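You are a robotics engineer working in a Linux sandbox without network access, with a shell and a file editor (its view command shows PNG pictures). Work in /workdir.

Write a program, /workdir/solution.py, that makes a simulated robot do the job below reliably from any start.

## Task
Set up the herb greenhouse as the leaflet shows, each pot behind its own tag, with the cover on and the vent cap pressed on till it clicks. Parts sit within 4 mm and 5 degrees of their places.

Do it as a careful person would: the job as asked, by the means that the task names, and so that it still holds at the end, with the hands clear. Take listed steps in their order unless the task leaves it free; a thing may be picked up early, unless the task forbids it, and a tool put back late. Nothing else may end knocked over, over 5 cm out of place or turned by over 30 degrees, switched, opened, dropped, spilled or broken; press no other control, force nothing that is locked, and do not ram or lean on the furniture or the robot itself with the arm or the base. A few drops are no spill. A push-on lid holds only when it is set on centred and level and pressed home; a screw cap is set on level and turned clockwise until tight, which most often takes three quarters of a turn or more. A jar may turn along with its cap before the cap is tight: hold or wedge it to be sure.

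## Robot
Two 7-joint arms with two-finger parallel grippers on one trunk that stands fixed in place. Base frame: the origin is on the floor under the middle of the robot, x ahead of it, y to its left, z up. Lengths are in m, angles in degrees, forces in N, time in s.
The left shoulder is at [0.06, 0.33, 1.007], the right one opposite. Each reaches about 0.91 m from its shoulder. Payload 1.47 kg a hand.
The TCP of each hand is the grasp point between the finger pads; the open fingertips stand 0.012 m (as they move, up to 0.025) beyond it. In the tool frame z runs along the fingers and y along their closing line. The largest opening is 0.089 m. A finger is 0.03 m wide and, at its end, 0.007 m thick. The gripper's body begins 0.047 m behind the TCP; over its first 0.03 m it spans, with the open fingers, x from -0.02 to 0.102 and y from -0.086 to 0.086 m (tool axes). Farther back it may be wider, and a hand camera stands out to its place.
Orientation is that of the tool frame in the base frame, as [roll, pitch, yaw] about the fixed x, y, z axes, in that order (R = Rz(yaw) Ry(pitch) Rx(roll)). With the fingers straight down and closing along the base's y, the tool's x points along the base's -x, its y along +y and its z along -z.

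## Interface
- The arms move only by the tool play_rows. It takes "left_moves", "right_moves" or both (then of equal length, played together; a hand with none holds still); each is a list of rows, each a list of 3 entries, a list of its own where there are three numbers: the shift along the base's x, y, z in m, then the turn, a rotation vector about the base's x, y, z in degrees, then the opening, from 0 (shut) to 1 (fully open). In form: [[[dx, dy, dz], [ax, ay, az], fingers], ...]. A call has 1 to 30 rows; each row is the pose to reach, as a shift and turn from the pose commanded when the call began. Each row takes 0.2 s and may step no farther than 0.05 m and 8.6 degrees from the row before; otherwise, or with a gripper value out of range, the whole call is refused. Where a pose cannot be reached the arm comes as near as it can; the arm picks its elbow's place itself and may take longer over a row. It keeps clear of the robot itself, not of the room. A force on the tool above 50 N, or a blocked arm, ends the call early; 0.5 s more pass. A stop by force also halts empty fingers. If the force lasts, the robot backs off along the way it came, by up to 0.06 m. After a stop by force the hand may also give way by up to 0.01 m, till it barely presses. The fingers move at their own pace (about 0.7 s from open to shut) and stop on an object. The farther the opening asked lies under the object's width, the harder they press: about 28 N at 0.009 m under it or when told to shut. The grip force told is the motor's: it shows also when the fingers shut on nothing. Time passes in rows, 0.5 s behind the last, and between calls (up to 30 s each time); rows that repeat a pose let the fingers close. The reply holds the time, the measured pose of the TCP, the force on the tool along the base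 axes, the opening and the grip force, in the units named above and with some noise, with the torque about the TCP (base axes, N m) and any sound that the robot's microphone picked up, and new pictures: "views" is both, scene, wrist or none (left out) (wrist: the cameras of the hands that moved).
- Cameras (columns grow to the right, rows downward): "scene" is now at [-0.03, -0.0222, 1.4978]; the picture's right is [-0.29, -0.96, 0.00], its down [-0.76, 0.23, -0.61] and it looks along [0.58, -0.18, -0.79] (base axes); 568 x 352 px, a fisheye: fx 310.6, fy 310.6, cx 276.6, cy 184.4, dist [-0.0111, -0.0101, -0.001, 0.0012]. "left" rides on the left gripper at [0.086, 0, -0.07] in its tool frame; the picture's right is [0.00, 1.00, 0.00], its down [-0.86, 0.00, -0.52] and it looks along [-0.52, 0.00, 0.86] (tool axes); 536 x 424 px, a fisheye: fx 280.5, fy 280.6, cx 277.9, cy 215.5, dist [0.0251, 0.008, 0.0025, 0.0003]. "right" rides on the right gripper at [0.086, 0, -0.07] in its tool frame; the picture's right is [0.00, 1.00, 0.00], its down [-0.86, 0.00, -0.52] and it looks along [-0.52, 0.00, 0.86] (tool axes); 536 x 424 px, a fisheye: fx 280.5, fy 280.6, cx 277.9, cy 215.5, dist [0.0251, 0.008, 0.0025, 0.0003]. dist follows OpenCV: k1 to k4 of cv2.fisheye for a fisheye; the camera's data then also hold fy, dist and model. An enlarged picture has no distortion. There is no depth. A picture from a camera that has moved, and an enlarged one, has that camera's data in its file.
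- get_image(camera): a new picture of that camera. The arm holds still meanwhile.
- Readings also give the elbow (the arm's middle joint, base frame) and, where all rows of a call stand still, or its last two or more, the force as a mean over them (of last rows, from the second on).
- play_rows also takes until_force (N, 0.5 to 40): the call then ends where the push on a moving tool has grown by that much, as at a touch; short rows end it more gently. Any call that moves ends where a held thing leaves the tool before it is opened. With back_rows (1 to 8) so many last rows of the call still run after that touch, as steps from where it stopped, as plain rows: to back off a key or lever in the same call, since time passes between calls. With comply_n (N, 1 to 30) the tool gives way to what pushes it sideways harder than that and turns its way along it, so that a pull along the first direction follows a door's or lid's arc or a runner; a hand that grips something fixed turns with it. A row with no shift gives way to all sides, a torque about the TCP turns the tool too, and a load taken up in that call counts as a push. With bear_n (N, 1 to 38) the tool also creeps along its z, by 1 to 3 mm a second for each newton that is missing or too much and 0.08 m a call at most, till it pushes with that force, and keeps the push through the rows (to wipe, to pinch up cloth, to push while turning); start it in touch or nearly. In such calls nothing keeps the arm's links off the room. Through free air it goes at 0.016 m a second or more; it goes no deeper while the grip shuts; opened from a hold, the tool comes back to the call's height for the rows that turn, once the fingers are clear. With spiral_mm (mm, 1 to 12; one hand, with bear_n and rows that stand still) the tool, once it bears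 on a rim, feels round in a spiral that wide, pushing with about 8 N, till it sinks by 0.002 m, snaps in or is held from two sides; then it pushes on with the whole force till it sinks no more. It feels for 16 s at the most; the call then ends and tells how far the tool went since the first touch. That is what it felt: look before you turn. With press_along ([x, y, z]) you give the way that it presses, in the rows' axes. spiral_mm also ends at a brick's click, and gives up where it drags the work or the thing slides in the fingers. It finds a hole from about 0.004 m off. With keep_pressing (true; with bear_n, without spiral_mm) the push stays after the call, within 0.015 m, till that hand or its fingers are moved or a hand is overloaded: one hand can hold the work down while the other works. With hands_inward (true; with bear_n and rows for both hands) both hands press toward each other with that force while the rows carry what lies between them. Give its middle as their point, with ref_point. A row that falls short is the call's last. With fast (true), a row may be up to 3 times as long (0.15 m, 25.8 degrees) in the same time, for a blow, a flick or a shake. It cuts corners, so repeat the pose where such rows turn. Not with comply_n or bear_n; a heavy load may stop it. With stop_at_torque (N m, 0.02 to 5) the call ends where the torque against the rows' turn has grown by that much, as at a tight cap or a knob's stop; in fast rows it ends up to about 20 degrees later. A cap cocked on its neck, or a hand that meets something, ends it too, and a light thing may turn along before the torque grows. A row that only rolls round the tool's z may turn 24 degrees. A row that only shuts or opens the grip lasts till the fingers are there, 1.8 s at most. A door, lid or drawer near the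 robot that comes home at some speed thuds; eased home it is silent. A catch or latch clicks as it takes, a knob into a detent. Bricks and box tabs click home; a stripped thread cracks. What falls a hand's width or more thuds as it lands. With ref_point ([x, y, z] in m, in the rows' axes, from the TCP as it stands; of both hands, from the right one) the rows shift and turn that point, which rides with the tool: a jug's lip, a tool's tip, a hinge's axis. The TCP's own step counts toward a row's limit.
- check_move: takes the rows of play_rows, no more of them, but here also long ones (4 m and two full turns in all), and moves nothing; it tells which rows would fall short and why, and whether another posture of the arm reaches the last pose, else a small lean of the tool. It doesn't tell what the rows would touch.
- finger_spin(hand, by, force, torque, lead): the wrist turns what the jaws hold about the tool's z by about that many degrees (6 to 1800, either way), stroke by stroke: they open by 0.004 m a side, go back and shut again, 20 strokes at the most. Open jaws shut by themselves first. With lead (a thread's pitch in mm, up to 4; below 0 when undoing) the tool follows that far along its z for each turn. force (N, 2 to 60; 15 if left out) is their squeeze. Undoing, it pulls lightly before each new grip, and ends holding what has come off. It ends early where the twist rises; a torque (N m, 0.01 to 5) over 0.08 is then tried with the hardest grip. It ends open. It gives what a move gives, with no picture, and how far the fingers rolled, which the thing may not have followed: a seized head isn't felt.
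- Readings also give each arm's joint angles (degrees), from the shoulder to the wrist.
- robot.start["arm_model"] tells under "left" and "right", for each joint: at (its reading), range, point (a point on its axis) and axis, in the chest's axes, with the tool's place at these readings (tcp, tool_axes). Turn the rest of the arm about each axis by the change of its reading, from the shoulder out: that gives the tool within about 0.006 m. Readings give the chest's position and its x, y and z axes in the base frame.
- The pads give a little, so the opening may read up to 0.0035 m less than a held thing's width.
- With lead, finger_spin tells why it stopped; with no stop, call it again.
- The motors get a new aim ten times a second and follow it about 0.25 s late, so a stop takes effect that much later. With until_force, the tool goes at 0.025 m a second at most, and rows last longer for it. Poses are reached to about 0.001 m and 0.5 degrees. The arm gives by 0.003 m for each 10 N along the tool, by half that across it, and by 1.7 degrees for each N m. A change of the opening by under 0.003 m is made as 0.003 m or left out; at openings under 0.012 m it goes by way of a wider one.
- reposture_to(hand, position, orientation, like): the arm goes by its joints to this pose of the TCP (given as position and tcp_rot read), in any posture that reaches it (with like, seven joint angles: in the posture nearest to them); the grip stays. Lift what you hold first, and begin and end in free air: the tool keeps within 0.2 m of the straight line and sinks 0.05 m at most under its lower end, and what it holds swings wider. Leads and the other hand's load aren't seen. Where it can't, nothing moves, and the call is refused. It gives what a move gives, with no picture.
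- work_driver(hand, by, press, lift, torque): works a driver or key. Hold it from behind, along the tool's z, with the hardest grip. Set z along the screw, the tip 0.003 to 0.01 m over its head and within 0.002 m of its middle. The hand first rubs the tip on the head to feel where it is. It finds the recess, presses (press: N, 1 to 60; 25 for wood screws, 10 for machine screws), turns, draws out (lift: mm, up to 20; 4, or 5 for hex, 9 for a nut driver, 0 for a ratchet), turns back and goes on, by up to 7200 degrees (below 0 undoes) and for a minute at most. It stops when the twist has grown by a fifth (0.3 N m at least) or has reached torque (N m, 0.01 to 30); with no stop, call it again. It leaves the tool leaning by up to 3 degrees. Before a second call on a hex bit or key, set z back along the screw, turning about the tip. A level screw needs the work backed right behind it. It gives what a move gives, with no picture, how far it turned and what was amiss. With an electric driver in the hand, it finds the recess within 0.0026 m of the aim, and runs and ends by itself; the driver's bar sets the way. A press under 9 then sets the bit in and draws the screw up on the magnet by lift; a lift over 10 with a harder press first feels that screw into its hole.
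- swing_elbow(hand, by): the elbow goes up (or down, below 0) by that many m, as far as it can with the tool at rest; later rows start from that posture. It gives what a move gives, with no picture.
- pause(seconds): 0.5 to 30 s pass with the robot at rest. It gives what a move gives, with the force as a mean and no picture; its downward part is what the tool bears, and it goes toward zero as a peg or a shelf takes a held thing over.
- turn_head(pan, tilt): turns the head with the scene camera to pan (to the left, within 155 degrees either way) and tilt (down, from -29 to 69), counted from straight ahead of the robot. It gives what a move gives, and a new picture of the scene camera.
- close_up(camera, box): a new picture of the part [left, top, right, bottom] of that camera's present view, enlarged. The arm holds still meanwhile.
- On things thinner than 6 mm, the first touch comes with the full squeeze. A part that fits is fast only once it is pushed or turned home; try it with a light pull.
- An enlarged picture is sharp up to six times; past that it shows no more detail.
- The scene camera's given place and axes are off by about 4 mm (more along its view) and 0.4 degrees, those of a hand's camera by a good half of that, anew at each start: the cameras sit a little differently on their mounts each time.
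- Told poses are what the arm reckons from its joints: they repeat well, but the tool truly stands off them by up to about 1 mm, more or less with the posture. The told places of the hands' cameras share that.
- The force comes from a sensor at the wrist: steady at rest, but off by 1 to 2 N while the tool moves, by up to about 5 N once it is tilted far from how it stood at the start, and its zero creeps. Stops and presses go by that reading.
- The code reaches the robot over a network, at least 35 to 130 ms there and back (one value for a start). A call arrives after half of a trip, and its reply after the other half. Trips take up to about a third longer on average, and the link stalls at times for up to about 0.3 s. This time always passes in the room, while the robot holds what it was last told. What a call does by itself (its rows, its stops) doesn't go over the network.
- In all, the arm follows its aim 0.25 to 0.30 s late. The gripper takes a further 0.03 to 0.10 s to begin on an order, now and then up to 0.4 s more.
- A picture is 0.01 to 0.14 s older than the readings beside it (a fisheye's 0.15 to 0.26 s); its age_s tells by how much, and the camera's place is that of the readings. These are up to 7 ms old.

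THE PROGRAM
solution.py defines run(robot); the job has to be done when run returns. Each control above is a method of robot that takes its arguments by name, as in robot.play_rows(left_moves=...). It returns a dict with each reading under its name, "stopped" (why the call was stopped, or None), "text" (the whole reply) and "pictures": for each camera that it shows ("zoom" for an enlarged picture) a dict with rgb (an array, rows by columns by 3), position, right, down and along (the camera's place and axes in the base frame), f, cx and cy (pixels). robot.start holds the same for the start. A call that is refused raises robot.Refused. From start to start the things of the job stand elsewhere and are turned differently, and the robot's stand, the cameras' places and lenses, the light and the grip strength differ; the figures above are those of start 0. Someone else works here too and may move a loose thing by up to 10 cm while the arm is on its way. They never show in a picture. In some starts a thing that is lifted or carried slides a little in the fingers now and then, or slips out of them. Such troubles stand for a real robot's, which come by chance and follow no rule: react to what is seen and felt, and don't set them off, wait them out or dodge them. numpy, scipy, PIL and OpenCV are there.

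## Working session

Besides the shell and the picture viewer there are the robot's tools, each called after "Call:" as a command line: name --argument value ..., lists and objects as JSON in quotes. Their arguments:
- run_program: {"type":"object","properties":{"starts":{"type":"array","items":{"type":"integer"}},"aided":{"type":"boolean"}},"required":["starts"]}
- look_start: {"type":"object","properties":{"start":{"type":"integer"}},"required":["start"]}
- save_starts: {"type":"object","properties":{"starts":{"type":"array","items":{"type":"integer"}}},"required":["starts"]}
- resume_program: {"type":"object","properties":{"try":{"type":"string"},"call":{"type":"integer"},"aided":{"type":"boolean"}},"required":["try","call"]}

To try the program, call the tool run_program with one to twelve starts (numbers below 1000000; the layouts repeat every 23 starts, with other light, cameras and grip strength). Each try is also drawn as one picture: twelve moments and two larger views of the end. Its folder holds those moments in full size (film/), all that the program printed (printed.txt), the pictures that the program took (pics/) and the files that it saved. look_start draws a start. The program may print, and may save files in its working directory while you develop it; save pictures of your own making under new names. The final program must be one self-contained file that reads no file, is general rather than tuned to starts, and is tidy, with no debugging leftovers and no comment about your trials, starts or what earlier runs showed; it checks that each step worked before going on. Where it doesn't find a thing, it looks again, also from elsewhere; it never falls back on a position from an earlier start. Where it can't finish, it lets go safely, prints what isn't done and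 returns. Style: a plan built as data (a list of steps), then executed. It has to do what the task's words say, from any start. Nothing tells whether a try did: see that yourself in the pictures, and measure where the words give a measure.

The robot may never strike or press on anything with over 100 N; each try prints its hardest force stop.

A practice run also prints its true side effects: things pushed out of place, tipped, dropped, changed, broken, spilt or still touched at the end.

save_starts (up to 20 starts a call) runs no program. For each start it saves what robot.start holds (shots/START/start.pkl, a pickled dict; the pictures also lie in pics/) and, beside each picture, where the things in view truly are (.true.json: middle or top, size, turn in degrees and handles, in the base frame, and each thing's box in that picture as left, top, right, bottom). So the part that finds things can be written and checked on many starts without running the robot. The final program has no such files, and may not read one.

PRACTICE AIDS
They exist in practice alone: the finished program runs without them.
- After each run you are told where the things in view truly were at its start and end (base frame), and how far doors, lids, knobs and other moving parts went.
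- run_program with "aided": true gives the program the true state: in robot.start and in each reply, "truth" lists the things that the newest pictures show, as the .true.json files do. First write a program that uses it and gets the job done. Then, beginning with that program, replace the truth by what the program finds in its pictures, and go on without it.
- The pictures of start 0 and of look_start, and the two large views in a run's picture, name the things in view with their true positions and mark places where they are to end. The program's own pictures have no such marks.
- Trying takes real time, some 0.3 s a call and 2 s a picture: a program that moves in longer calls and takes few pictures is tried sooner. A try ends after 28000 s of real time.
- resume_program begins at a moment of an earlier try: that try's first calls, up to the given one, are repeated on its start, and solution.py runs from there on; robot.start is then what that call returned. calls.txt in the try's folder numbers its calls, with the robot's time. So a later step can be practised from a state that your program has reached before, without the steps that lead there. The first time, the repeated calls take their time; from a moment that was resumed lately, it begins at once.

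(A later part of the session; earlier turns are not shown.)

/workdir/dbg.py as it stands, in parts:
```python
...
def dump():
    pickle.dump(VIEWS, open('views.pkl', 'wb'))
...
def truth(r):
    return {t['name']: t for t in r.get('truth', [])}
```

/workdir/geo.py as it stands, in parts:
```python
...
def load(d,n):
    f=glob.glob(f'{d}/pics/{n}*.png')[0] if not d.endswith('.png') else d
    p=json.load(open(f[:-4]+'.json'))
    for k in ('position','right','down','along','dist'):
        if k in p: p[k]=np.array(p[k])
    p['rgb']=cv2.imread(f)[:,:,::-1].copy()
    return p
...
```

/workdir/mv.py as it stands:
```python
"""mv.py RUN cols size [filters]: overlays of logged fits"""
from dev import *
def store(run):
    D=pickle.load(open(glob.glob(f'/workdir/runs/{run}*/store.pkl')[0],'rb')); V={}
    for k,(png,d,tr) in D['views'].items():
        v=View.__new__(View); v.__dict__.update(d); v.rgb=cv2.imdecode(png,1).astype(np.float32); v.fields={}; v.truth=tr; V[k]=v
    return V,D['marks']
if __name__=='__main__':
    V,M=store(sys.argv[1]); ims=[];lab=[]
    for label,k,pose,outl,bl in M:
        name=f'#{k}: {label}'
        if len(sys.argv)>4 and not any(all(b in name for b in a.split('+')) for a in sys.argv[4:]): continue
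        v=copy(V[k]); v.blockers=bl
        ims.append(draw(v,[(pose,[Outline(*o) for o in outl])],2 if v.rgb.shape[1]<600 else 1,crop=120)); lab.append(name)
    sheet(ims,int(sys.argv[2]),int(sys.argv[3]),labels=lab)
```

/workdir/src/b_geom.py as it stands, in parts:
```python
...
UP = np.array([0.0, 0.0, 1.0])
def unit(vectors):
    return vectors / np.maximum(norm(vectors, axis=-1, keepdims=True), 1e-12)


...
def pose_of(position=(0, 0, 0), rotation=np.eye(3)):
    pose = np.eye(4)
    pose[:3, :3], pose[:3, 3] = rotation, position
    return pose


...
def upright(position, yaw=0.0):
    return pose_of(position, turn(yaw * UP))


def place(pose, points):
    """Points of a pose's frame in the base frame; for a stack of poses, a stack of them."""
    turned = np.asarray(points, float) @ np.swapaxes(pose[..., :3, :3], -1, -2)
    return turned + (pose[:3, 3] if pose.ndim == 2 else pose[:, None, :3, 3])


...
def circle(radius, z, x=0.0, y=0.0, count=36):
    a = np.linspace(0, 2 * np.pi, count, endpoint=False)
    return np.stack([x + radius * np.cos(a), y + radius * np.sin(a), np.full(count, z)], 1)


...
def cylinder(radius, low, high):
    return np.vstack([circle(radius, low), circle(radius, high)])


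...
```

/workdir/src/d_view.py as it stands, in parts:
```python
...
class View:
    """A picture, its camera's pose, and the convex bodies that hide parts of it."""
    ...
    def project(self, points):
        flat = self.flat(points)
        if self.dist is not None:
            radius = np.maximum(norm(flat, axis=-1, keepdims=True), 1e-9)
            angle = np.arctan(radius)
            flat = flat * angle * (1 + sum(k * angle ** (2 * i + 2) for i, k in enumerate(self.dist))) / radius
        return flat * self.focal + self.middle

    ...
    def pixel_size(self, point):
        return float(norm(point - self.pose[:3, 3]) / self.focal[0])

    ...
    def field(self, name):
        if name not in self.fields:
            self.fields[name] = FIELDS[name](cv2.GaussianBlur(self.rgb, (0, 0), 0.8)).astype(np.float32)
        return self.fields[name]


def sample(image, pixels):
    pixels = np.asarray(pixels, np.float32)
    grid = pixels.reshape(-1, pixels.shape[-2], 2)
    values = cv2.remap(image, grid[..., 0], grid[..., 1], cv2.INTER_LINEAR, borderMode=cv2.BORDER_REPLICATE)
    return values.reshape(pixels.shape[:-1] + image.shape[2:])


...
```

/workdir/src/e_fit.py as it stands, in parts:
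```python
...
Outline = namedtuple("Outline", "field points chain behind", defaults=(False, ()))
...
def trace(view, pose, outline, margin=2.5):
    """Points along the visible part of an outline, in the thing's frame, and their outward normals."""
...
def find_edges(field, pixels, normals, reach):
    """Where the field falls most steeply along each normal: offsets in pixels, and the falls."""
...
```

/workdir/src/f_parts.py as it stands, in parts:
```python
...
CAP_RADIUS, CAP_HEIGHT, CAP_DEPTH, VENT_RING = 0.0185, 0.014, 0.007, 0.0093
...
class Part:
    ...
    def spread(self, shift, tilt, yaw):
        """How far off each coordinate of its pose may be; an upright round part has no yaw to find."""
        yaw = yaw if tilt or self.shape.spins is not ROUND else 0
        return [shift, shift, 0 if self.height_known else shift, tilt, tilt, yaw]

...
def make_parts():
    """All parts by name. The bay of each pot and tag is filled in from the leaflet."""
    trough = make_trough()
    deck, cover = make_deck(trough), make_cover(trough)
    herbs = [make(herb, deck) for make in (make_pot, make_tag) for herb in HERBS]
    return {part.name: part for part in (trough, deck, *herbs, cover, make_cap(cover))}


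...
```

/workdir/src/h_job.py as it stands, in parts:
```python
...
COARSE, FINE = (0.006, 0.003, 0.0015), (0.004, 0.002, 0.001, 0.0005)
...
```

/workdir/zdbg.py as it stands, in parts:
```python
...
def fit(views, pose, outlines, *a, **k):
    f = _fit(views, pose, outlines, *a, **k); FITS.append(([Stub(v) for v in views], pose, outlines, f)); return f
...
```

View /workdir/tmp/m.png

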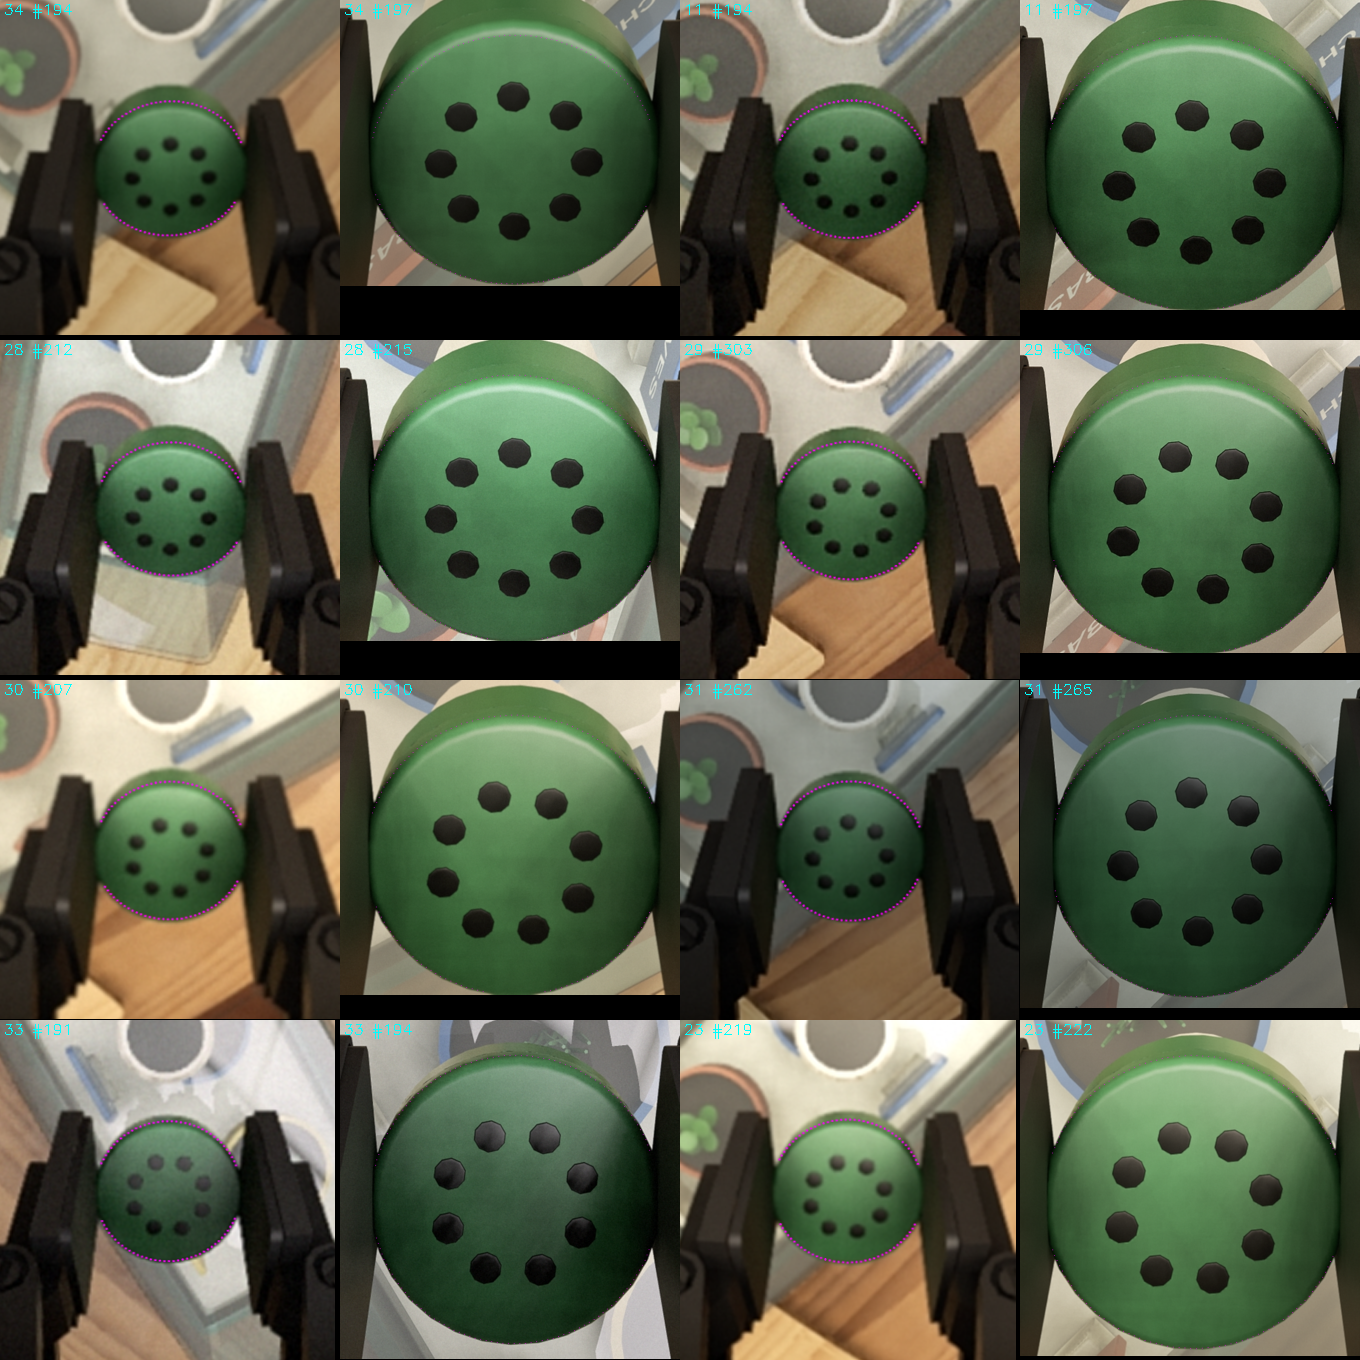

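```bash
cd /workdir && cat > tc.py <<'E'
from mv import *
import os
np.set_printoptions(precision=1,suppress=True,linewidth=200)
if not os.path.exists('tmp/capviews.pkl'):
    C=[]
    for run in sorted(os.path.basename(os.path.dirname(f)) for f in glob.glob('runs/03[01]_*/store.pkl')):
        V,M=store(run)
        for label,k,pose,outl,bl in [m for m in M if m[0].startswith('load') and 'cap' in m[0]][:5]:
            v=copy(V[k]); v.blockers=bl
            if 'vent cap' in v.truth: d=dict(v.__dict__); d['rgb']=d['rgb'].astype(np.uint8); C.append((f'{run[9:]} #{k}',d,pose))
    pickle.dump(C,open('tmp/capviews.pkl','wb'))
C=pickle.load(open('tmp/capviews.pkl','rb'))
part=make_parts()['cap']; pivot=part.holds[0].point
def phase(view,pose):
    values=sample(view.field('bright'),view.project(place(pose,circle(VENT_RING,CAP_HEIGHT,count=64))))
    return -np.degrees(np.angle(-np.fft.rfft(values)[8]))/8
def trial(body,ring,r,z,show=False):
    whole=[Outline('green',body)]
    dots=[Outline('dark',circle(r,z,x,y,12)) for x,y,_ in circle(ring,0,count=8)]
    R=[]
    for name,d,old in C:
        v=View.__new__(View); v.__dict__.update(d); v.rgb=v.rgb.astype(np.float32); v.fields={}
        t=v.truth['vent cap']; p0=pose_of(np.array(t['centre'])-0.007*UP)
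        f1=fit([v],p0,whole,part.spread(0.002,2,3),FINE,pivot)
        p1=f1.pose@upright((0,0,0),phase(v,f1.pose))
        f2=fit([v],p1,whole+dots,part.spread(0.002,4,3),FINE[1:],pivot)
        cam=unit((v.pose-p0)[:3,3]*(1,1,0))
        def e(p): 
            dp=(place(p,part.centre)-t['centre'])*1000; return np.array([dp@cam,dp@np.cross(UP,cam),dp[2],np.degrees(p[:3,2]@cam),np.degrees(p[:3,2]@np.cross(UP,cam))])
        if show: print(name,'zoom' if v.dist is None else 'wide','true tilt',t['tilt'],'old',e(old),'sil',e(f1.pose),round(f1.support,2),'dots',e(f2.pose),round(f2.support,2))
        if t['tilt']<=1: R.append([e(old),e(f1.pose),e(f2.pose)])
    R=np.array(R); print('mean',R.mean(0).round(2).tolist()); print('sd  ',R.std(0).round(2).tolist())
if __name__=='__main__':
    trial(cylinder(CAP_RADIUS-0.0002,0.0005,CAP_HEIGHT-0.001),VENT_RING,0.0019,CAP_HEIGHT,True)
E
python3 tc.py
```

```text
23 #219 wide true tilt 0 old [-0.7 -0.1 -0.7  1.7 -1.1] sil [-1.9 -0.1 -2.7  0.7  0.5] 0.72 dots [-2.9 -0.2 -4.5  2.2 -0.4] 0.97
23 #222 zoom true tilt 2 old [-0.8  0.  -0.9 -0.1  1.6] sil [-0.4  0.  -0.1 -2.1  0.6] 0.81 dots [-0.7  0.1 -0.7 -3.3  0.7] 0.64
24 #193 wide true tilt 0 old [ 0.1  0.5 -0.6  1.4 -0.4] sil [-0.9  0.4 -1.8  0.3 -0.1] 0.91 dots [-1.   0.4 -1.9 -1.2 -0.4] 0.99
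24 #196 zoom true tilt 1 old [ 0.1  0.1  0.1 -0.1  0.4] sil [ 0.6  0.   0.7  0.6 -0.9] 0.84 dots [ 0.4  0.1  0.5 -3.   0.2] 0.65
25 #254 wide true tilt 0 old [-0.7  0.6 -0.6  1.8 -0.4] sil [-2.1  0.6 -2.4  0.7 -0.3] 0.79 dots [-2.3  0.6 -2.6 -0.9 -0.4] 0.98
25 #257 zoom true tilt 2 old [-1.7  0.5  0.6 -0.2  1. ] sil [-1.3  0.5  1.1  0.9 -0.4] 0.82 dots [-1.6  0.5  0.7 -2.9  0.9] 0.66
26 #200 wide true tilt 0 old [-0.2  1.1 -0.6  1.3 -1.2] sil [-1.4  1.1 -2.1  0.3 -0.7] 0.85 dots [-1.6  1.1 -2.3 -1.2 -1.2] 0.98
26 #203 zoom true tilt 2 old [-0.3  0.5  0.3 -0.1  0.9] sil [0.2 0.4 0.8 0.7 0.2] 0.85 dots [-0.1  0.5  0.6 -3.   0.9] 0.65
27 #193 wide true tilt 0 old [-0.1  0.4 -0.   1.4 -0.8] sil [-1.3  0.4 -1.7  0.4 -0.2] 0.83 dots [-1.6  0.4 -1.9 -1.3 -1.1] 0.98
27 #196 zoom true tilt 1 old [-0.7  0.9  0.4 -0.   0.5] sil [-0.2  0.9  1.   0.8 -0.7] 0.83 dots [-0.5  0.9  0.8 -2.9  0.4] 0.65
11 #194 wide true tilt 0 old [ 0.5  0.3  0.2  1.6 -0.5] sil [-0.3  0.3 -0.8  0.9 -0.3] 0.86 dots [-0.4  0.3 -0.8 -1.1 -0.4] 0.98
11 #197 zoom true tilt 2 old [ 0.2 -0.4  0.4 -0.6  0.9] sil [ 0.6 -0.4  0.8  0.1  0. ] 0.84 dots [ 0.4 -0.4  0.7 -3.2  0.7] 0.66
28 #212 wide true tilt 0 old [ 0.   0.3  0.   1.7 -0.2] sil [-1.   0.5 -1.   0.   0.5] 0.82 dots [-1.1  0.4 -1.  -1.4 -0.4] 0.99
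28 #215 zoom true tilt 2 old [-0.1 -0.5 -0.3 -0.6  0.4] sil [ 0.4 -0.6  0.2 -0.3 -0. ] 0.9 dots [ 0.3 -0.5  0.2 -3.5  0.3] 0.65
29 #303 wide true tilt 0 old [-0.1  0.7 -0.4  1.4 -0.6] sil [-1.   0.7 -1.6  0.6 -0. ] 0.87 dots [-1.2  0.6 -1.6 -1.2 -0.3] 0.99
29 #306 zoom true tilt 1 old [-0.2 -0.2 -0.1  0.   0.3] sil [ 0.3 -0.3  0.5  0.9 -0.8] 0.81 dots [ 0.1 -0.2  0.3 -3.   0.2] 0.64
30 #207 wide true tilt 0 old [ 0.6 -0.6 -0.4  1.2 -0.8] sil [-0.7 -0.6 -2.3  0.5 -0.2] 0.83 dots [-1.  -0.6 -2.5 -1.5 -0.9] 0.98
30 #210 zoom true tilt 2 old [-0.9 -1.1  0.3  0.   1. ] sil [-0.5 -1.1  1.  -0.   0.5] 0.92 dots [-0.7 -1.1  0.7 -3.1  0.9] 0.67
31 #262 wide true tilt 0 old [ 0.3 -0.1 -0.5  1.6 -0.6] sil [-0.3 -0.1 -1.4  0.6 -0. ] 0.81 dots [-0.6 -0.2 -1.9 -0.4 -0.2] 0.98
31 #265 zoom true tilt 2 old [ 0.1 -0.5  0.  -0.1  1.1] sil [ 0.7 -0.5  1.1  0.5 -0.8] 0.82 dots [ 0.3 -0.4  0.3 -3.4  0.7] 0.65
33 #191 wide true tilt 0 old [ 0.1  0.7 -1.2  0.7 -0.9] sil [-1.   0.8 -3.4  2.3  0. ] 0.88 dots [-1.2  0.7 -4.   1.7 -0.7] 0.99
33 #194 zoom true tilt 1 old [-0.6  0.  -0.5  1.6 -0. ] sil [-1.1  0.  -1.5  5.9  0.1] 0.83 dots [-1.5  0.  -2.6  2.9  0.4] 0.65
34 #194 wide true tilt 0 old [-0.   0.5  0.3  1.2 -1.2] sil [-1.6  0.4 -1.6  0.4 -0.7] 0.85 dots [-1.7  0.4 -1.6 -1.5 -1. ] 0.98
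34 #197 zoom true tilt 2 old [-2.3 -0.6 -2.1 -3.4  1.1] sil [ 0.3 -0.7  0.8  0.6 -0.3] 0.84 dots [-0.  -0.6  0.4 -2.4  0.7] 0.67
34 #199 zoom true tilt 13 old [ 2.  -0.4  4.1  0.7  0.5] sil [-0.5 -0.3  0.3 -9.7  0.9] 0.88 dots [ -0.8  -0.3  -0.  -13.6   1.4] 0.66
34 #202 zoom true tilt 13 old [ 2.6 -0.1  4.7  0.   0.6] sil [  0.1  -0.    0.7 -10.3   0.9] 0.89 dots [ -0.1  -0.    0.6 -14.    1. ] 0.66
34 #222 wide true tilt 0 old [-0.6 -0.6 -1.9  1.5 -0.6] sil [-1.  -0.6 -2.4  0.4 -0.2] 0.86 dots [-1.  -0.6 -1.8 -2.5 -0.2] 0.98
mean [[-0.12, 0.27, -0.39, 1.18, -0.48], [-0.88, 0.25, -1.45, 0.97, -0.25], [-1.13, 0.25, -1.74, -0.95, -0.36]]
sd   [[0.41, 0.49, 0.55, 0.61, 0.52], [0.7, 0.48, 1.18, 1.33, 0.41], [0.79, 0.48, 1.37, 1.68, 0.47]]
```

```bash
cd /workdir && cat > tc2.py <<'E'
from tc import *
from scipy.optimize import least_squares
# dot centres and radii in the zoomed views, cap pose from a dots-only fit
body=cylinder(CAP_RADIUS-0.0002,0.0005,CAP_HEIGHT-0.001)
for r in (0.0017,0.0018,0.0019,0.002,0.0021):
  out=[]
  for name,d,old in C:
    v=View.__new__(View); v.__dict__.update(d); v.rgb=v.rgb.astype(np.float32); v.fields={}
    t=v.truth['vent cap']
    if t['tilt']>3 or v.dist is not None: continue
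    p0=pose_of(np.array(t['centre'])-0.007*UP); p1=p0@upright((0,0,0),phase(v,p0))
    dots=[Outline('dark',circle(r,CAP_HEIGHT,x,y,24)) for x,y,_ in circle(VENT_RING,0,count=8)]
    f=fit([v],p1,dots,part.spread(0.002,4,3),FINE[1:],pivot); cam=unit((v.pose-p0)[:3,3]*(1,1,0)); dp=(place(f.pose,part.centre)-t['centre'])*1000
    res=[]
    for o in ([Outline('green',body)]):
        P,N,_=trace(v,f.pose,o); W=place(f.pose,P); off,fall=find_edges(v.field('green'),v.project(W),N,12); mm=off*v.pixel_size(f.pose[:3,3])*1000
        top=P[:,2]>0.01; res=[np.median(mm[top]),np.median(mm[P[:,2]<0.002]) if (P[:,2]<0.002).any() else np.nan]
    out.append([f.support,dp@cam,dp[2],np.degrees(f.pose[:3,2]@cam),t['tilt'],*res])
  print(r,np.nanmean(out,0).round(2).tolist(),np.nanstd(out,0).round(2).tolist())
print(v.rgb.shape,v.pixel_size(p0[:3,3]))
E
python3 tc2.py
```

```text
0.0017 [0.52, -0.49, -0.17, 0.16, 1.67, -0.09, 0.21] [0.11, 0.71, 1.53, 3.47, 0.47, 0.05, 0.22]
0.0018 [0.53, -1.01, -1.21, 0.16, 1.67, 0.04, 0.42] [0.11, 0.88, 1.79, 4.03, 0.47, 0.05, 0.22]
0.0019 [0.74, -1.52, -2.34, 0.13, 1.67, 0.22, 0.58] [0.17, 0.85, 1.68, 4.01, 0.47, 0.09, 0.38]
0.002 [0.94, -2.13, -3.7, 0.01, 1.67, 0.44, 0.77] [0.21, 0.87, 1.74, 3.92, 0.47, 0.15, 0.47]
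0.0021 [0.94, -2.42, -4.5, -0.52, 1.67, 0.55, 0.04] [0.2, 0.88, 2.21, 2.37, 0.47, 0.17, 0.27]
(424, 536, 3) 0.00043849056575154385
```

```bash
cd /workdir && cat > tc2.py <<'E'
from tc import *
import tc
def capbody(R,edge,low=0.0003):
    return np.vstack([circle(R,low)]+[circle(R-edge+edge*np.cos(a),CAP_HEIGHT-edge+edge*np.sin(a)) for a in np.radians((0,30,60,90))])
def trial2(body,ring,r,z):
    whole=[Outline('green',body)]
    dots=[Outline('dark',circle(r,z,x,y,12)) for x,y,_ in circle(ring,0,count=8)]
    R={True:[],False:[]}
    for name,d,old in C:
        v=View.__new__(View); v.__dict__.update(d); v.rgb=v.rgb.astype(np.float32); v.fields={}
        t=v.truth['vent cap']; p0=pose_of(np.array(t['centre'])-0.007*UP)
        if t['tilt']>3: continue
        p1=p0@upright((0,0,0),phase(v,p0))
        f2=fit([v],p1,whole+dots,part.spread(0.002,3,3),FINE,pivot)
        cam=unit((v.pose-p0)[:3,3]*(1,1,0)); p=f2.pose
        dp=(place(p,part.centre)-t['centre'])*1000
        R[v.dist is None].append([f2.support,dp@cam,dp@np.cross(UP,cam),dp[2],np.degrees(p[:3,2]@cam),np.degrees(p[:3,2]@np.cross(UP,cam))])
    for k in (False,True): print('   zoom' if k else '   wide',np.mean(R[k],0).round(2).tolist(),np.std(R[k],0).round(2).tolist())
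for R_,edge,ring,r,z in [(0.0185,0.0015,0.009,0.002,0.014),(0.0185,0.0015,0.009,0.002,0.0143),(0.0185,0.0025,0.009,0.002,0.0143),(0.0183,0.002,0.009,0.002,0.0142)]:
    print(R_,edge,ring,r,z); trial2(capbody(R_,edge),ring,r,z)
print('plain'); trial2(cylinder(CAP_RADIUS-0.0002,0.0005,CAP_HEIGHT-0.001),0.009,0.002,0.014)
E
python3 tc2.py
```

```text
0.0185 0.0015 0.009 0.002 0.014
   wide [0.96, -1.5, 0.23, -2.43, -0.26, -0.42] [0.05, 0.54, 0.49, 0.65, 1.05, 0.33]
   zoom [0.92, -0.33, -0.09, 0.23, -0.09, -0.23] [0.22, 0.35, 0.58, 0.56, 5.48, 3.46]
0.0185 0.0015 0.009 0.002 0.0143
   wide [0.97, -1.53, 0.24, -2.58, 0.29, -0.5] [0.02, 0.55, 0.49, 0.6, 0.93, 0.29]
   zoom [0.92, -0.39, -0.06, -0.02, 0.56, -0.44] [0.22, 0.35, 0.61, 0.67, 5.9, 3.8]
0.0185 0.0025 0.009 0.002 0.0143
   wide [0.98, -1.3, 0.25, -1.77, 1.2, -0.55] [0.01, 0.53, 0.49, 0.56, 0.79, 0.3]
   zoom [0.89, -0.36, -0.06, 0.19, 1.14, -0.52] [0.21, 0.37, 0.57, 0.92, 6.38, 3.51]
0.0183 0.002 0.009 0.002 0.0142
   wide [0.99, -0.99, 0.25, -1.24, 0.48, -0.58] [0.0, 0.52, 0.49, 0.55, 0.82, 0.3]
   zoom [0.9, -0.07, -0.05, 0.75, 0.57, -0.66] [0.21, 0.4, 0.58, 0.95, 6.62, 3.61]
plain
   wide [0.97, -1.01, 0.22, -1.49, -0.58, -0.42] [0.02, 0.53, 0.49, 0.7, 0.9, 0.36]
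   zoom [0.92, -0.02, -0.04, 0.86, -0.21, -0.62] [0.22, 0.38, 0.62, 0.67, 5.95, 4.06]
```

```bash
cd /workdir && awk '/=== LOOK OVER/{f=1} /=== PUT cover/{f=0} f' runs/031_start28/log.txt | cut -c1-170; for s in 11 28 29 30 31 33 34; do grep -A5 "=== PRESS" runs/031_start$s/log.txt | sed -n '3,4p' | cut -c1-110; done
```

```text
[152 277.2] === LOOK OVER
[153 277.2]  seated basil pot sup 0.78 seen 1.00 moved [ 0.6 -0.1 -0.2  0.   0.  -0.1] | err [ 0.1  0.1 -0.5] yaw 0.0 true tilt 0
[154 277.2]  seated chives pot sup 0.87 seen 1.00 moved [-0.2  0.6 -0.1 -0.1 -0.   0.2] | err [-0.5  0.4 -0.4] yaw 0.0 true tilt 0
[155 277.2]  seated sage pot sup 1.00 seen 1.00 moved [-0.7  0.6 -0.1  0.   0.   0.1] | err [-0.8 -0.3 -0.4] yaw 0.0 true tilt 0
[156 277.2]  seated basil tag sup 0.98 seen 0.82 moved [-0.1  1.5 -1.3  0.   0.  -0.1] | err [-0.5  1.4 -1.1] yaw -0.1 true tilt 0
[158 280.2]   . l play 9 [667.2 185.2 896.5] w 0.0889 g 0.0 F [-0.2  0.1  0.5] [ 26  20 -13 113  17  23 -20]  
[159 280.2]   TROUBLE in check_seated the chives tag does not sit in its place
[159 280.2]  seated chives tag sup 0.94 seen 0.85 moved [-0.5  1.1 -3.8  0.   0.  -0.1] | err [-1.7  1.5 -3.6] yaw -0.0 true tilt 0
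[159 280.2]  seated chives tag sup 0.67 seen 0.84 moved [-0.7 -2.1 -4.5  0.   0.   0.2] | err [-1.9 -1.6 -4.3] yaw 0.2 true tilt 0
[159 280.2]  === PUT chives tag
[160 282.6]   . l play 8 [701.9 115.6 940.1] w 0.0889 g 0.0 F [-0.3  0.1  0.4] [ 31  29 -15  91  11  42  -7]  
[161 282.6]   search trough 0.99 rest 0 [706.4 113.1 740. ] y6.0 t0.0 | err [0.4 1.1 0. ] yaw -0.0 true tilt 0
[162 284.9]   . l play 7 [666.7 111.5 921.5] w 0.0889 g 0.1 F [-0.4  0.2  0.4] [ 33  26 -15  95  10  44  -6]  
[163 284.9]   search chives tag 0.77 rest 0 [662.1 113.8 750. ] y4.8 t0.0 | err [ -9.9   5.8 -32. ] yaw -1.2 true tilt 0
[164 289.8]    . l play 8 [630.9  52.3 879.2] w 0.0889 g 0.1 F [-0.3  0.1  0.6] [ 41  28 -16 101   9  38   1]  
[166 292.3]    . l play 9 [677.9 184.1 880.1] w 0.0889 g 0.1 F [-0.4  0.1  0.5] [ 26  28 -15 100  14  38 -16]  
[167 292.3]    search chives tag 0.96 rest 1 [671.8 107.9 778.6] y6.5 t3.3 | err [-0.6  1.3 -3.4] yaw 0.5 true tilt 0
[167 292.3]    search chives tag 0.99 rest 0 [668.8 106.3 777.6] y6.1 t0.0 | err [-3.2 -1.7 -4.4] yaw 0.1 true tilt 0
[167 292.3]   closer chives tag 0.66 rest 1 [670.6 106.6 782.9] y7.2 t2.8 | err [-1.  -0.2  0.9] yaw 1.2 true tilt 0
[169 297.3]   . l play 9 [632.9  50.3 901. ] w 0.0889 g 0.0 F [-0.2  0.4  0.6] [ 39  26 -15  99   7  41   2]  
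[170 297.3]  seated chives tag sup 0.90 seen 0.87 moved [-1.9 -2.9 -4.3  0.   0.   0.1] | err [-3.  -1.6 -4.1] yaw 0.0 true tilt 0
[170 297.3]  seated chives tag sup 0.63 seen 0.82 moved [ 0.6 -1.  -0.4  0.   0.   0. ] | err [-0.5  0.3 -0.2] yaw -0.0 true tilt 0
[171 297.3]  seated sage tag sup 0.99 seen 0.86 moved [ 0.2 -0.5 -0.4  0.   0.   0. ] | err [-0.7  0.3 -0.2] yaw -0.0 true tilt 0
[203 370.6]  . l play 10 [724.9 108.1 935.3] w 0.0 g 22.3 F [ 0.4  0.7 -0.8] [10 35 11 80 -9 47  5]  
[204 372.7]  . l play 10 [725.2 107.6 925.2] w 0.0 g 22.2 F [ 0.5  0.7 -0.1] [10 35 11 81 -9 46  5] stopped in
[221 408.4]  . l play 13 [712.9 110.5 934.8] w 0.0 g 22.7 F [-0.1  0.   0.8] [10 32 11 84 -8 46  5]  
[222 410.6]  . l play 10 [713.4 110.2 924.9] w 0.0 g 22.0 F [-0.4  0.   1.4] [10 33 11 85 -8 45  5] stopped in
[312 587.4]  . l play 8 [703.   -6.9 934.9] w 0.0 g 18.2 F [ 0.3  0.2 -0.2] [ 20  41  12  71 -10  51   5]  
[313 589.6]  . l play 10 [702.7  -6.9 924.8] w 0.0 g 17.3 F [0.  0.3 0.9] [ 20  41  12  72 -10  50   5] stoppe
[216 420.0]  . l play 8 [714.4  -4.  934.9] w 0.0 g 22.0 F [ 0.1 -0.3  0.3] [21 43  9 67 -8 53  4]  
[217 422.0]  . l play 10 [714.8  -4.1 925.5] w 0.0 g 21.0 F [ 0.4 -0.3  1. ] [21 43  9 67 -8 52  4] stopped in
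[271 542.2]  . l play 8 [736.  -15.9 934.3] w 0.0 g 22.3 F [-0.9  0.1  0.4] [23 51  9 54 -8 58  3]  
[272 544.6]  . l play 10 [736.2 -16.3 925.4] w 0.0 g 21.8 F [-0.9  0.4  1. ] [23 51  8 55 -8 57  3] stopped in
[200 399.4]  . r play 9 [724.2 -45.2 934.9] w 0.0 g 18.3 F [-0.3  0.3  1. ] [  9  42  21  71 -18  52   9]  
[201 401.4]  . r play 10 [724.1 -44.9 925.5] w 0.0 g 17.2 F [-0.4  0.2  1.7] [  9  42  21  72 -18  51   9] sto
[246 468.9]  . l play 6 [723.  106.8 934.5] w 0.0 g 18.5 F [ 0.4  0.3 -0.3] [  9  35  13  80 -10  48   6]  
[247 471.0]  . l play 10 [723.8 106.9 925.1] w 0.0 g 18.5 F [ 0.4  0.3 -0.1] [  9  36  13  81 -10  47   6] sto
```

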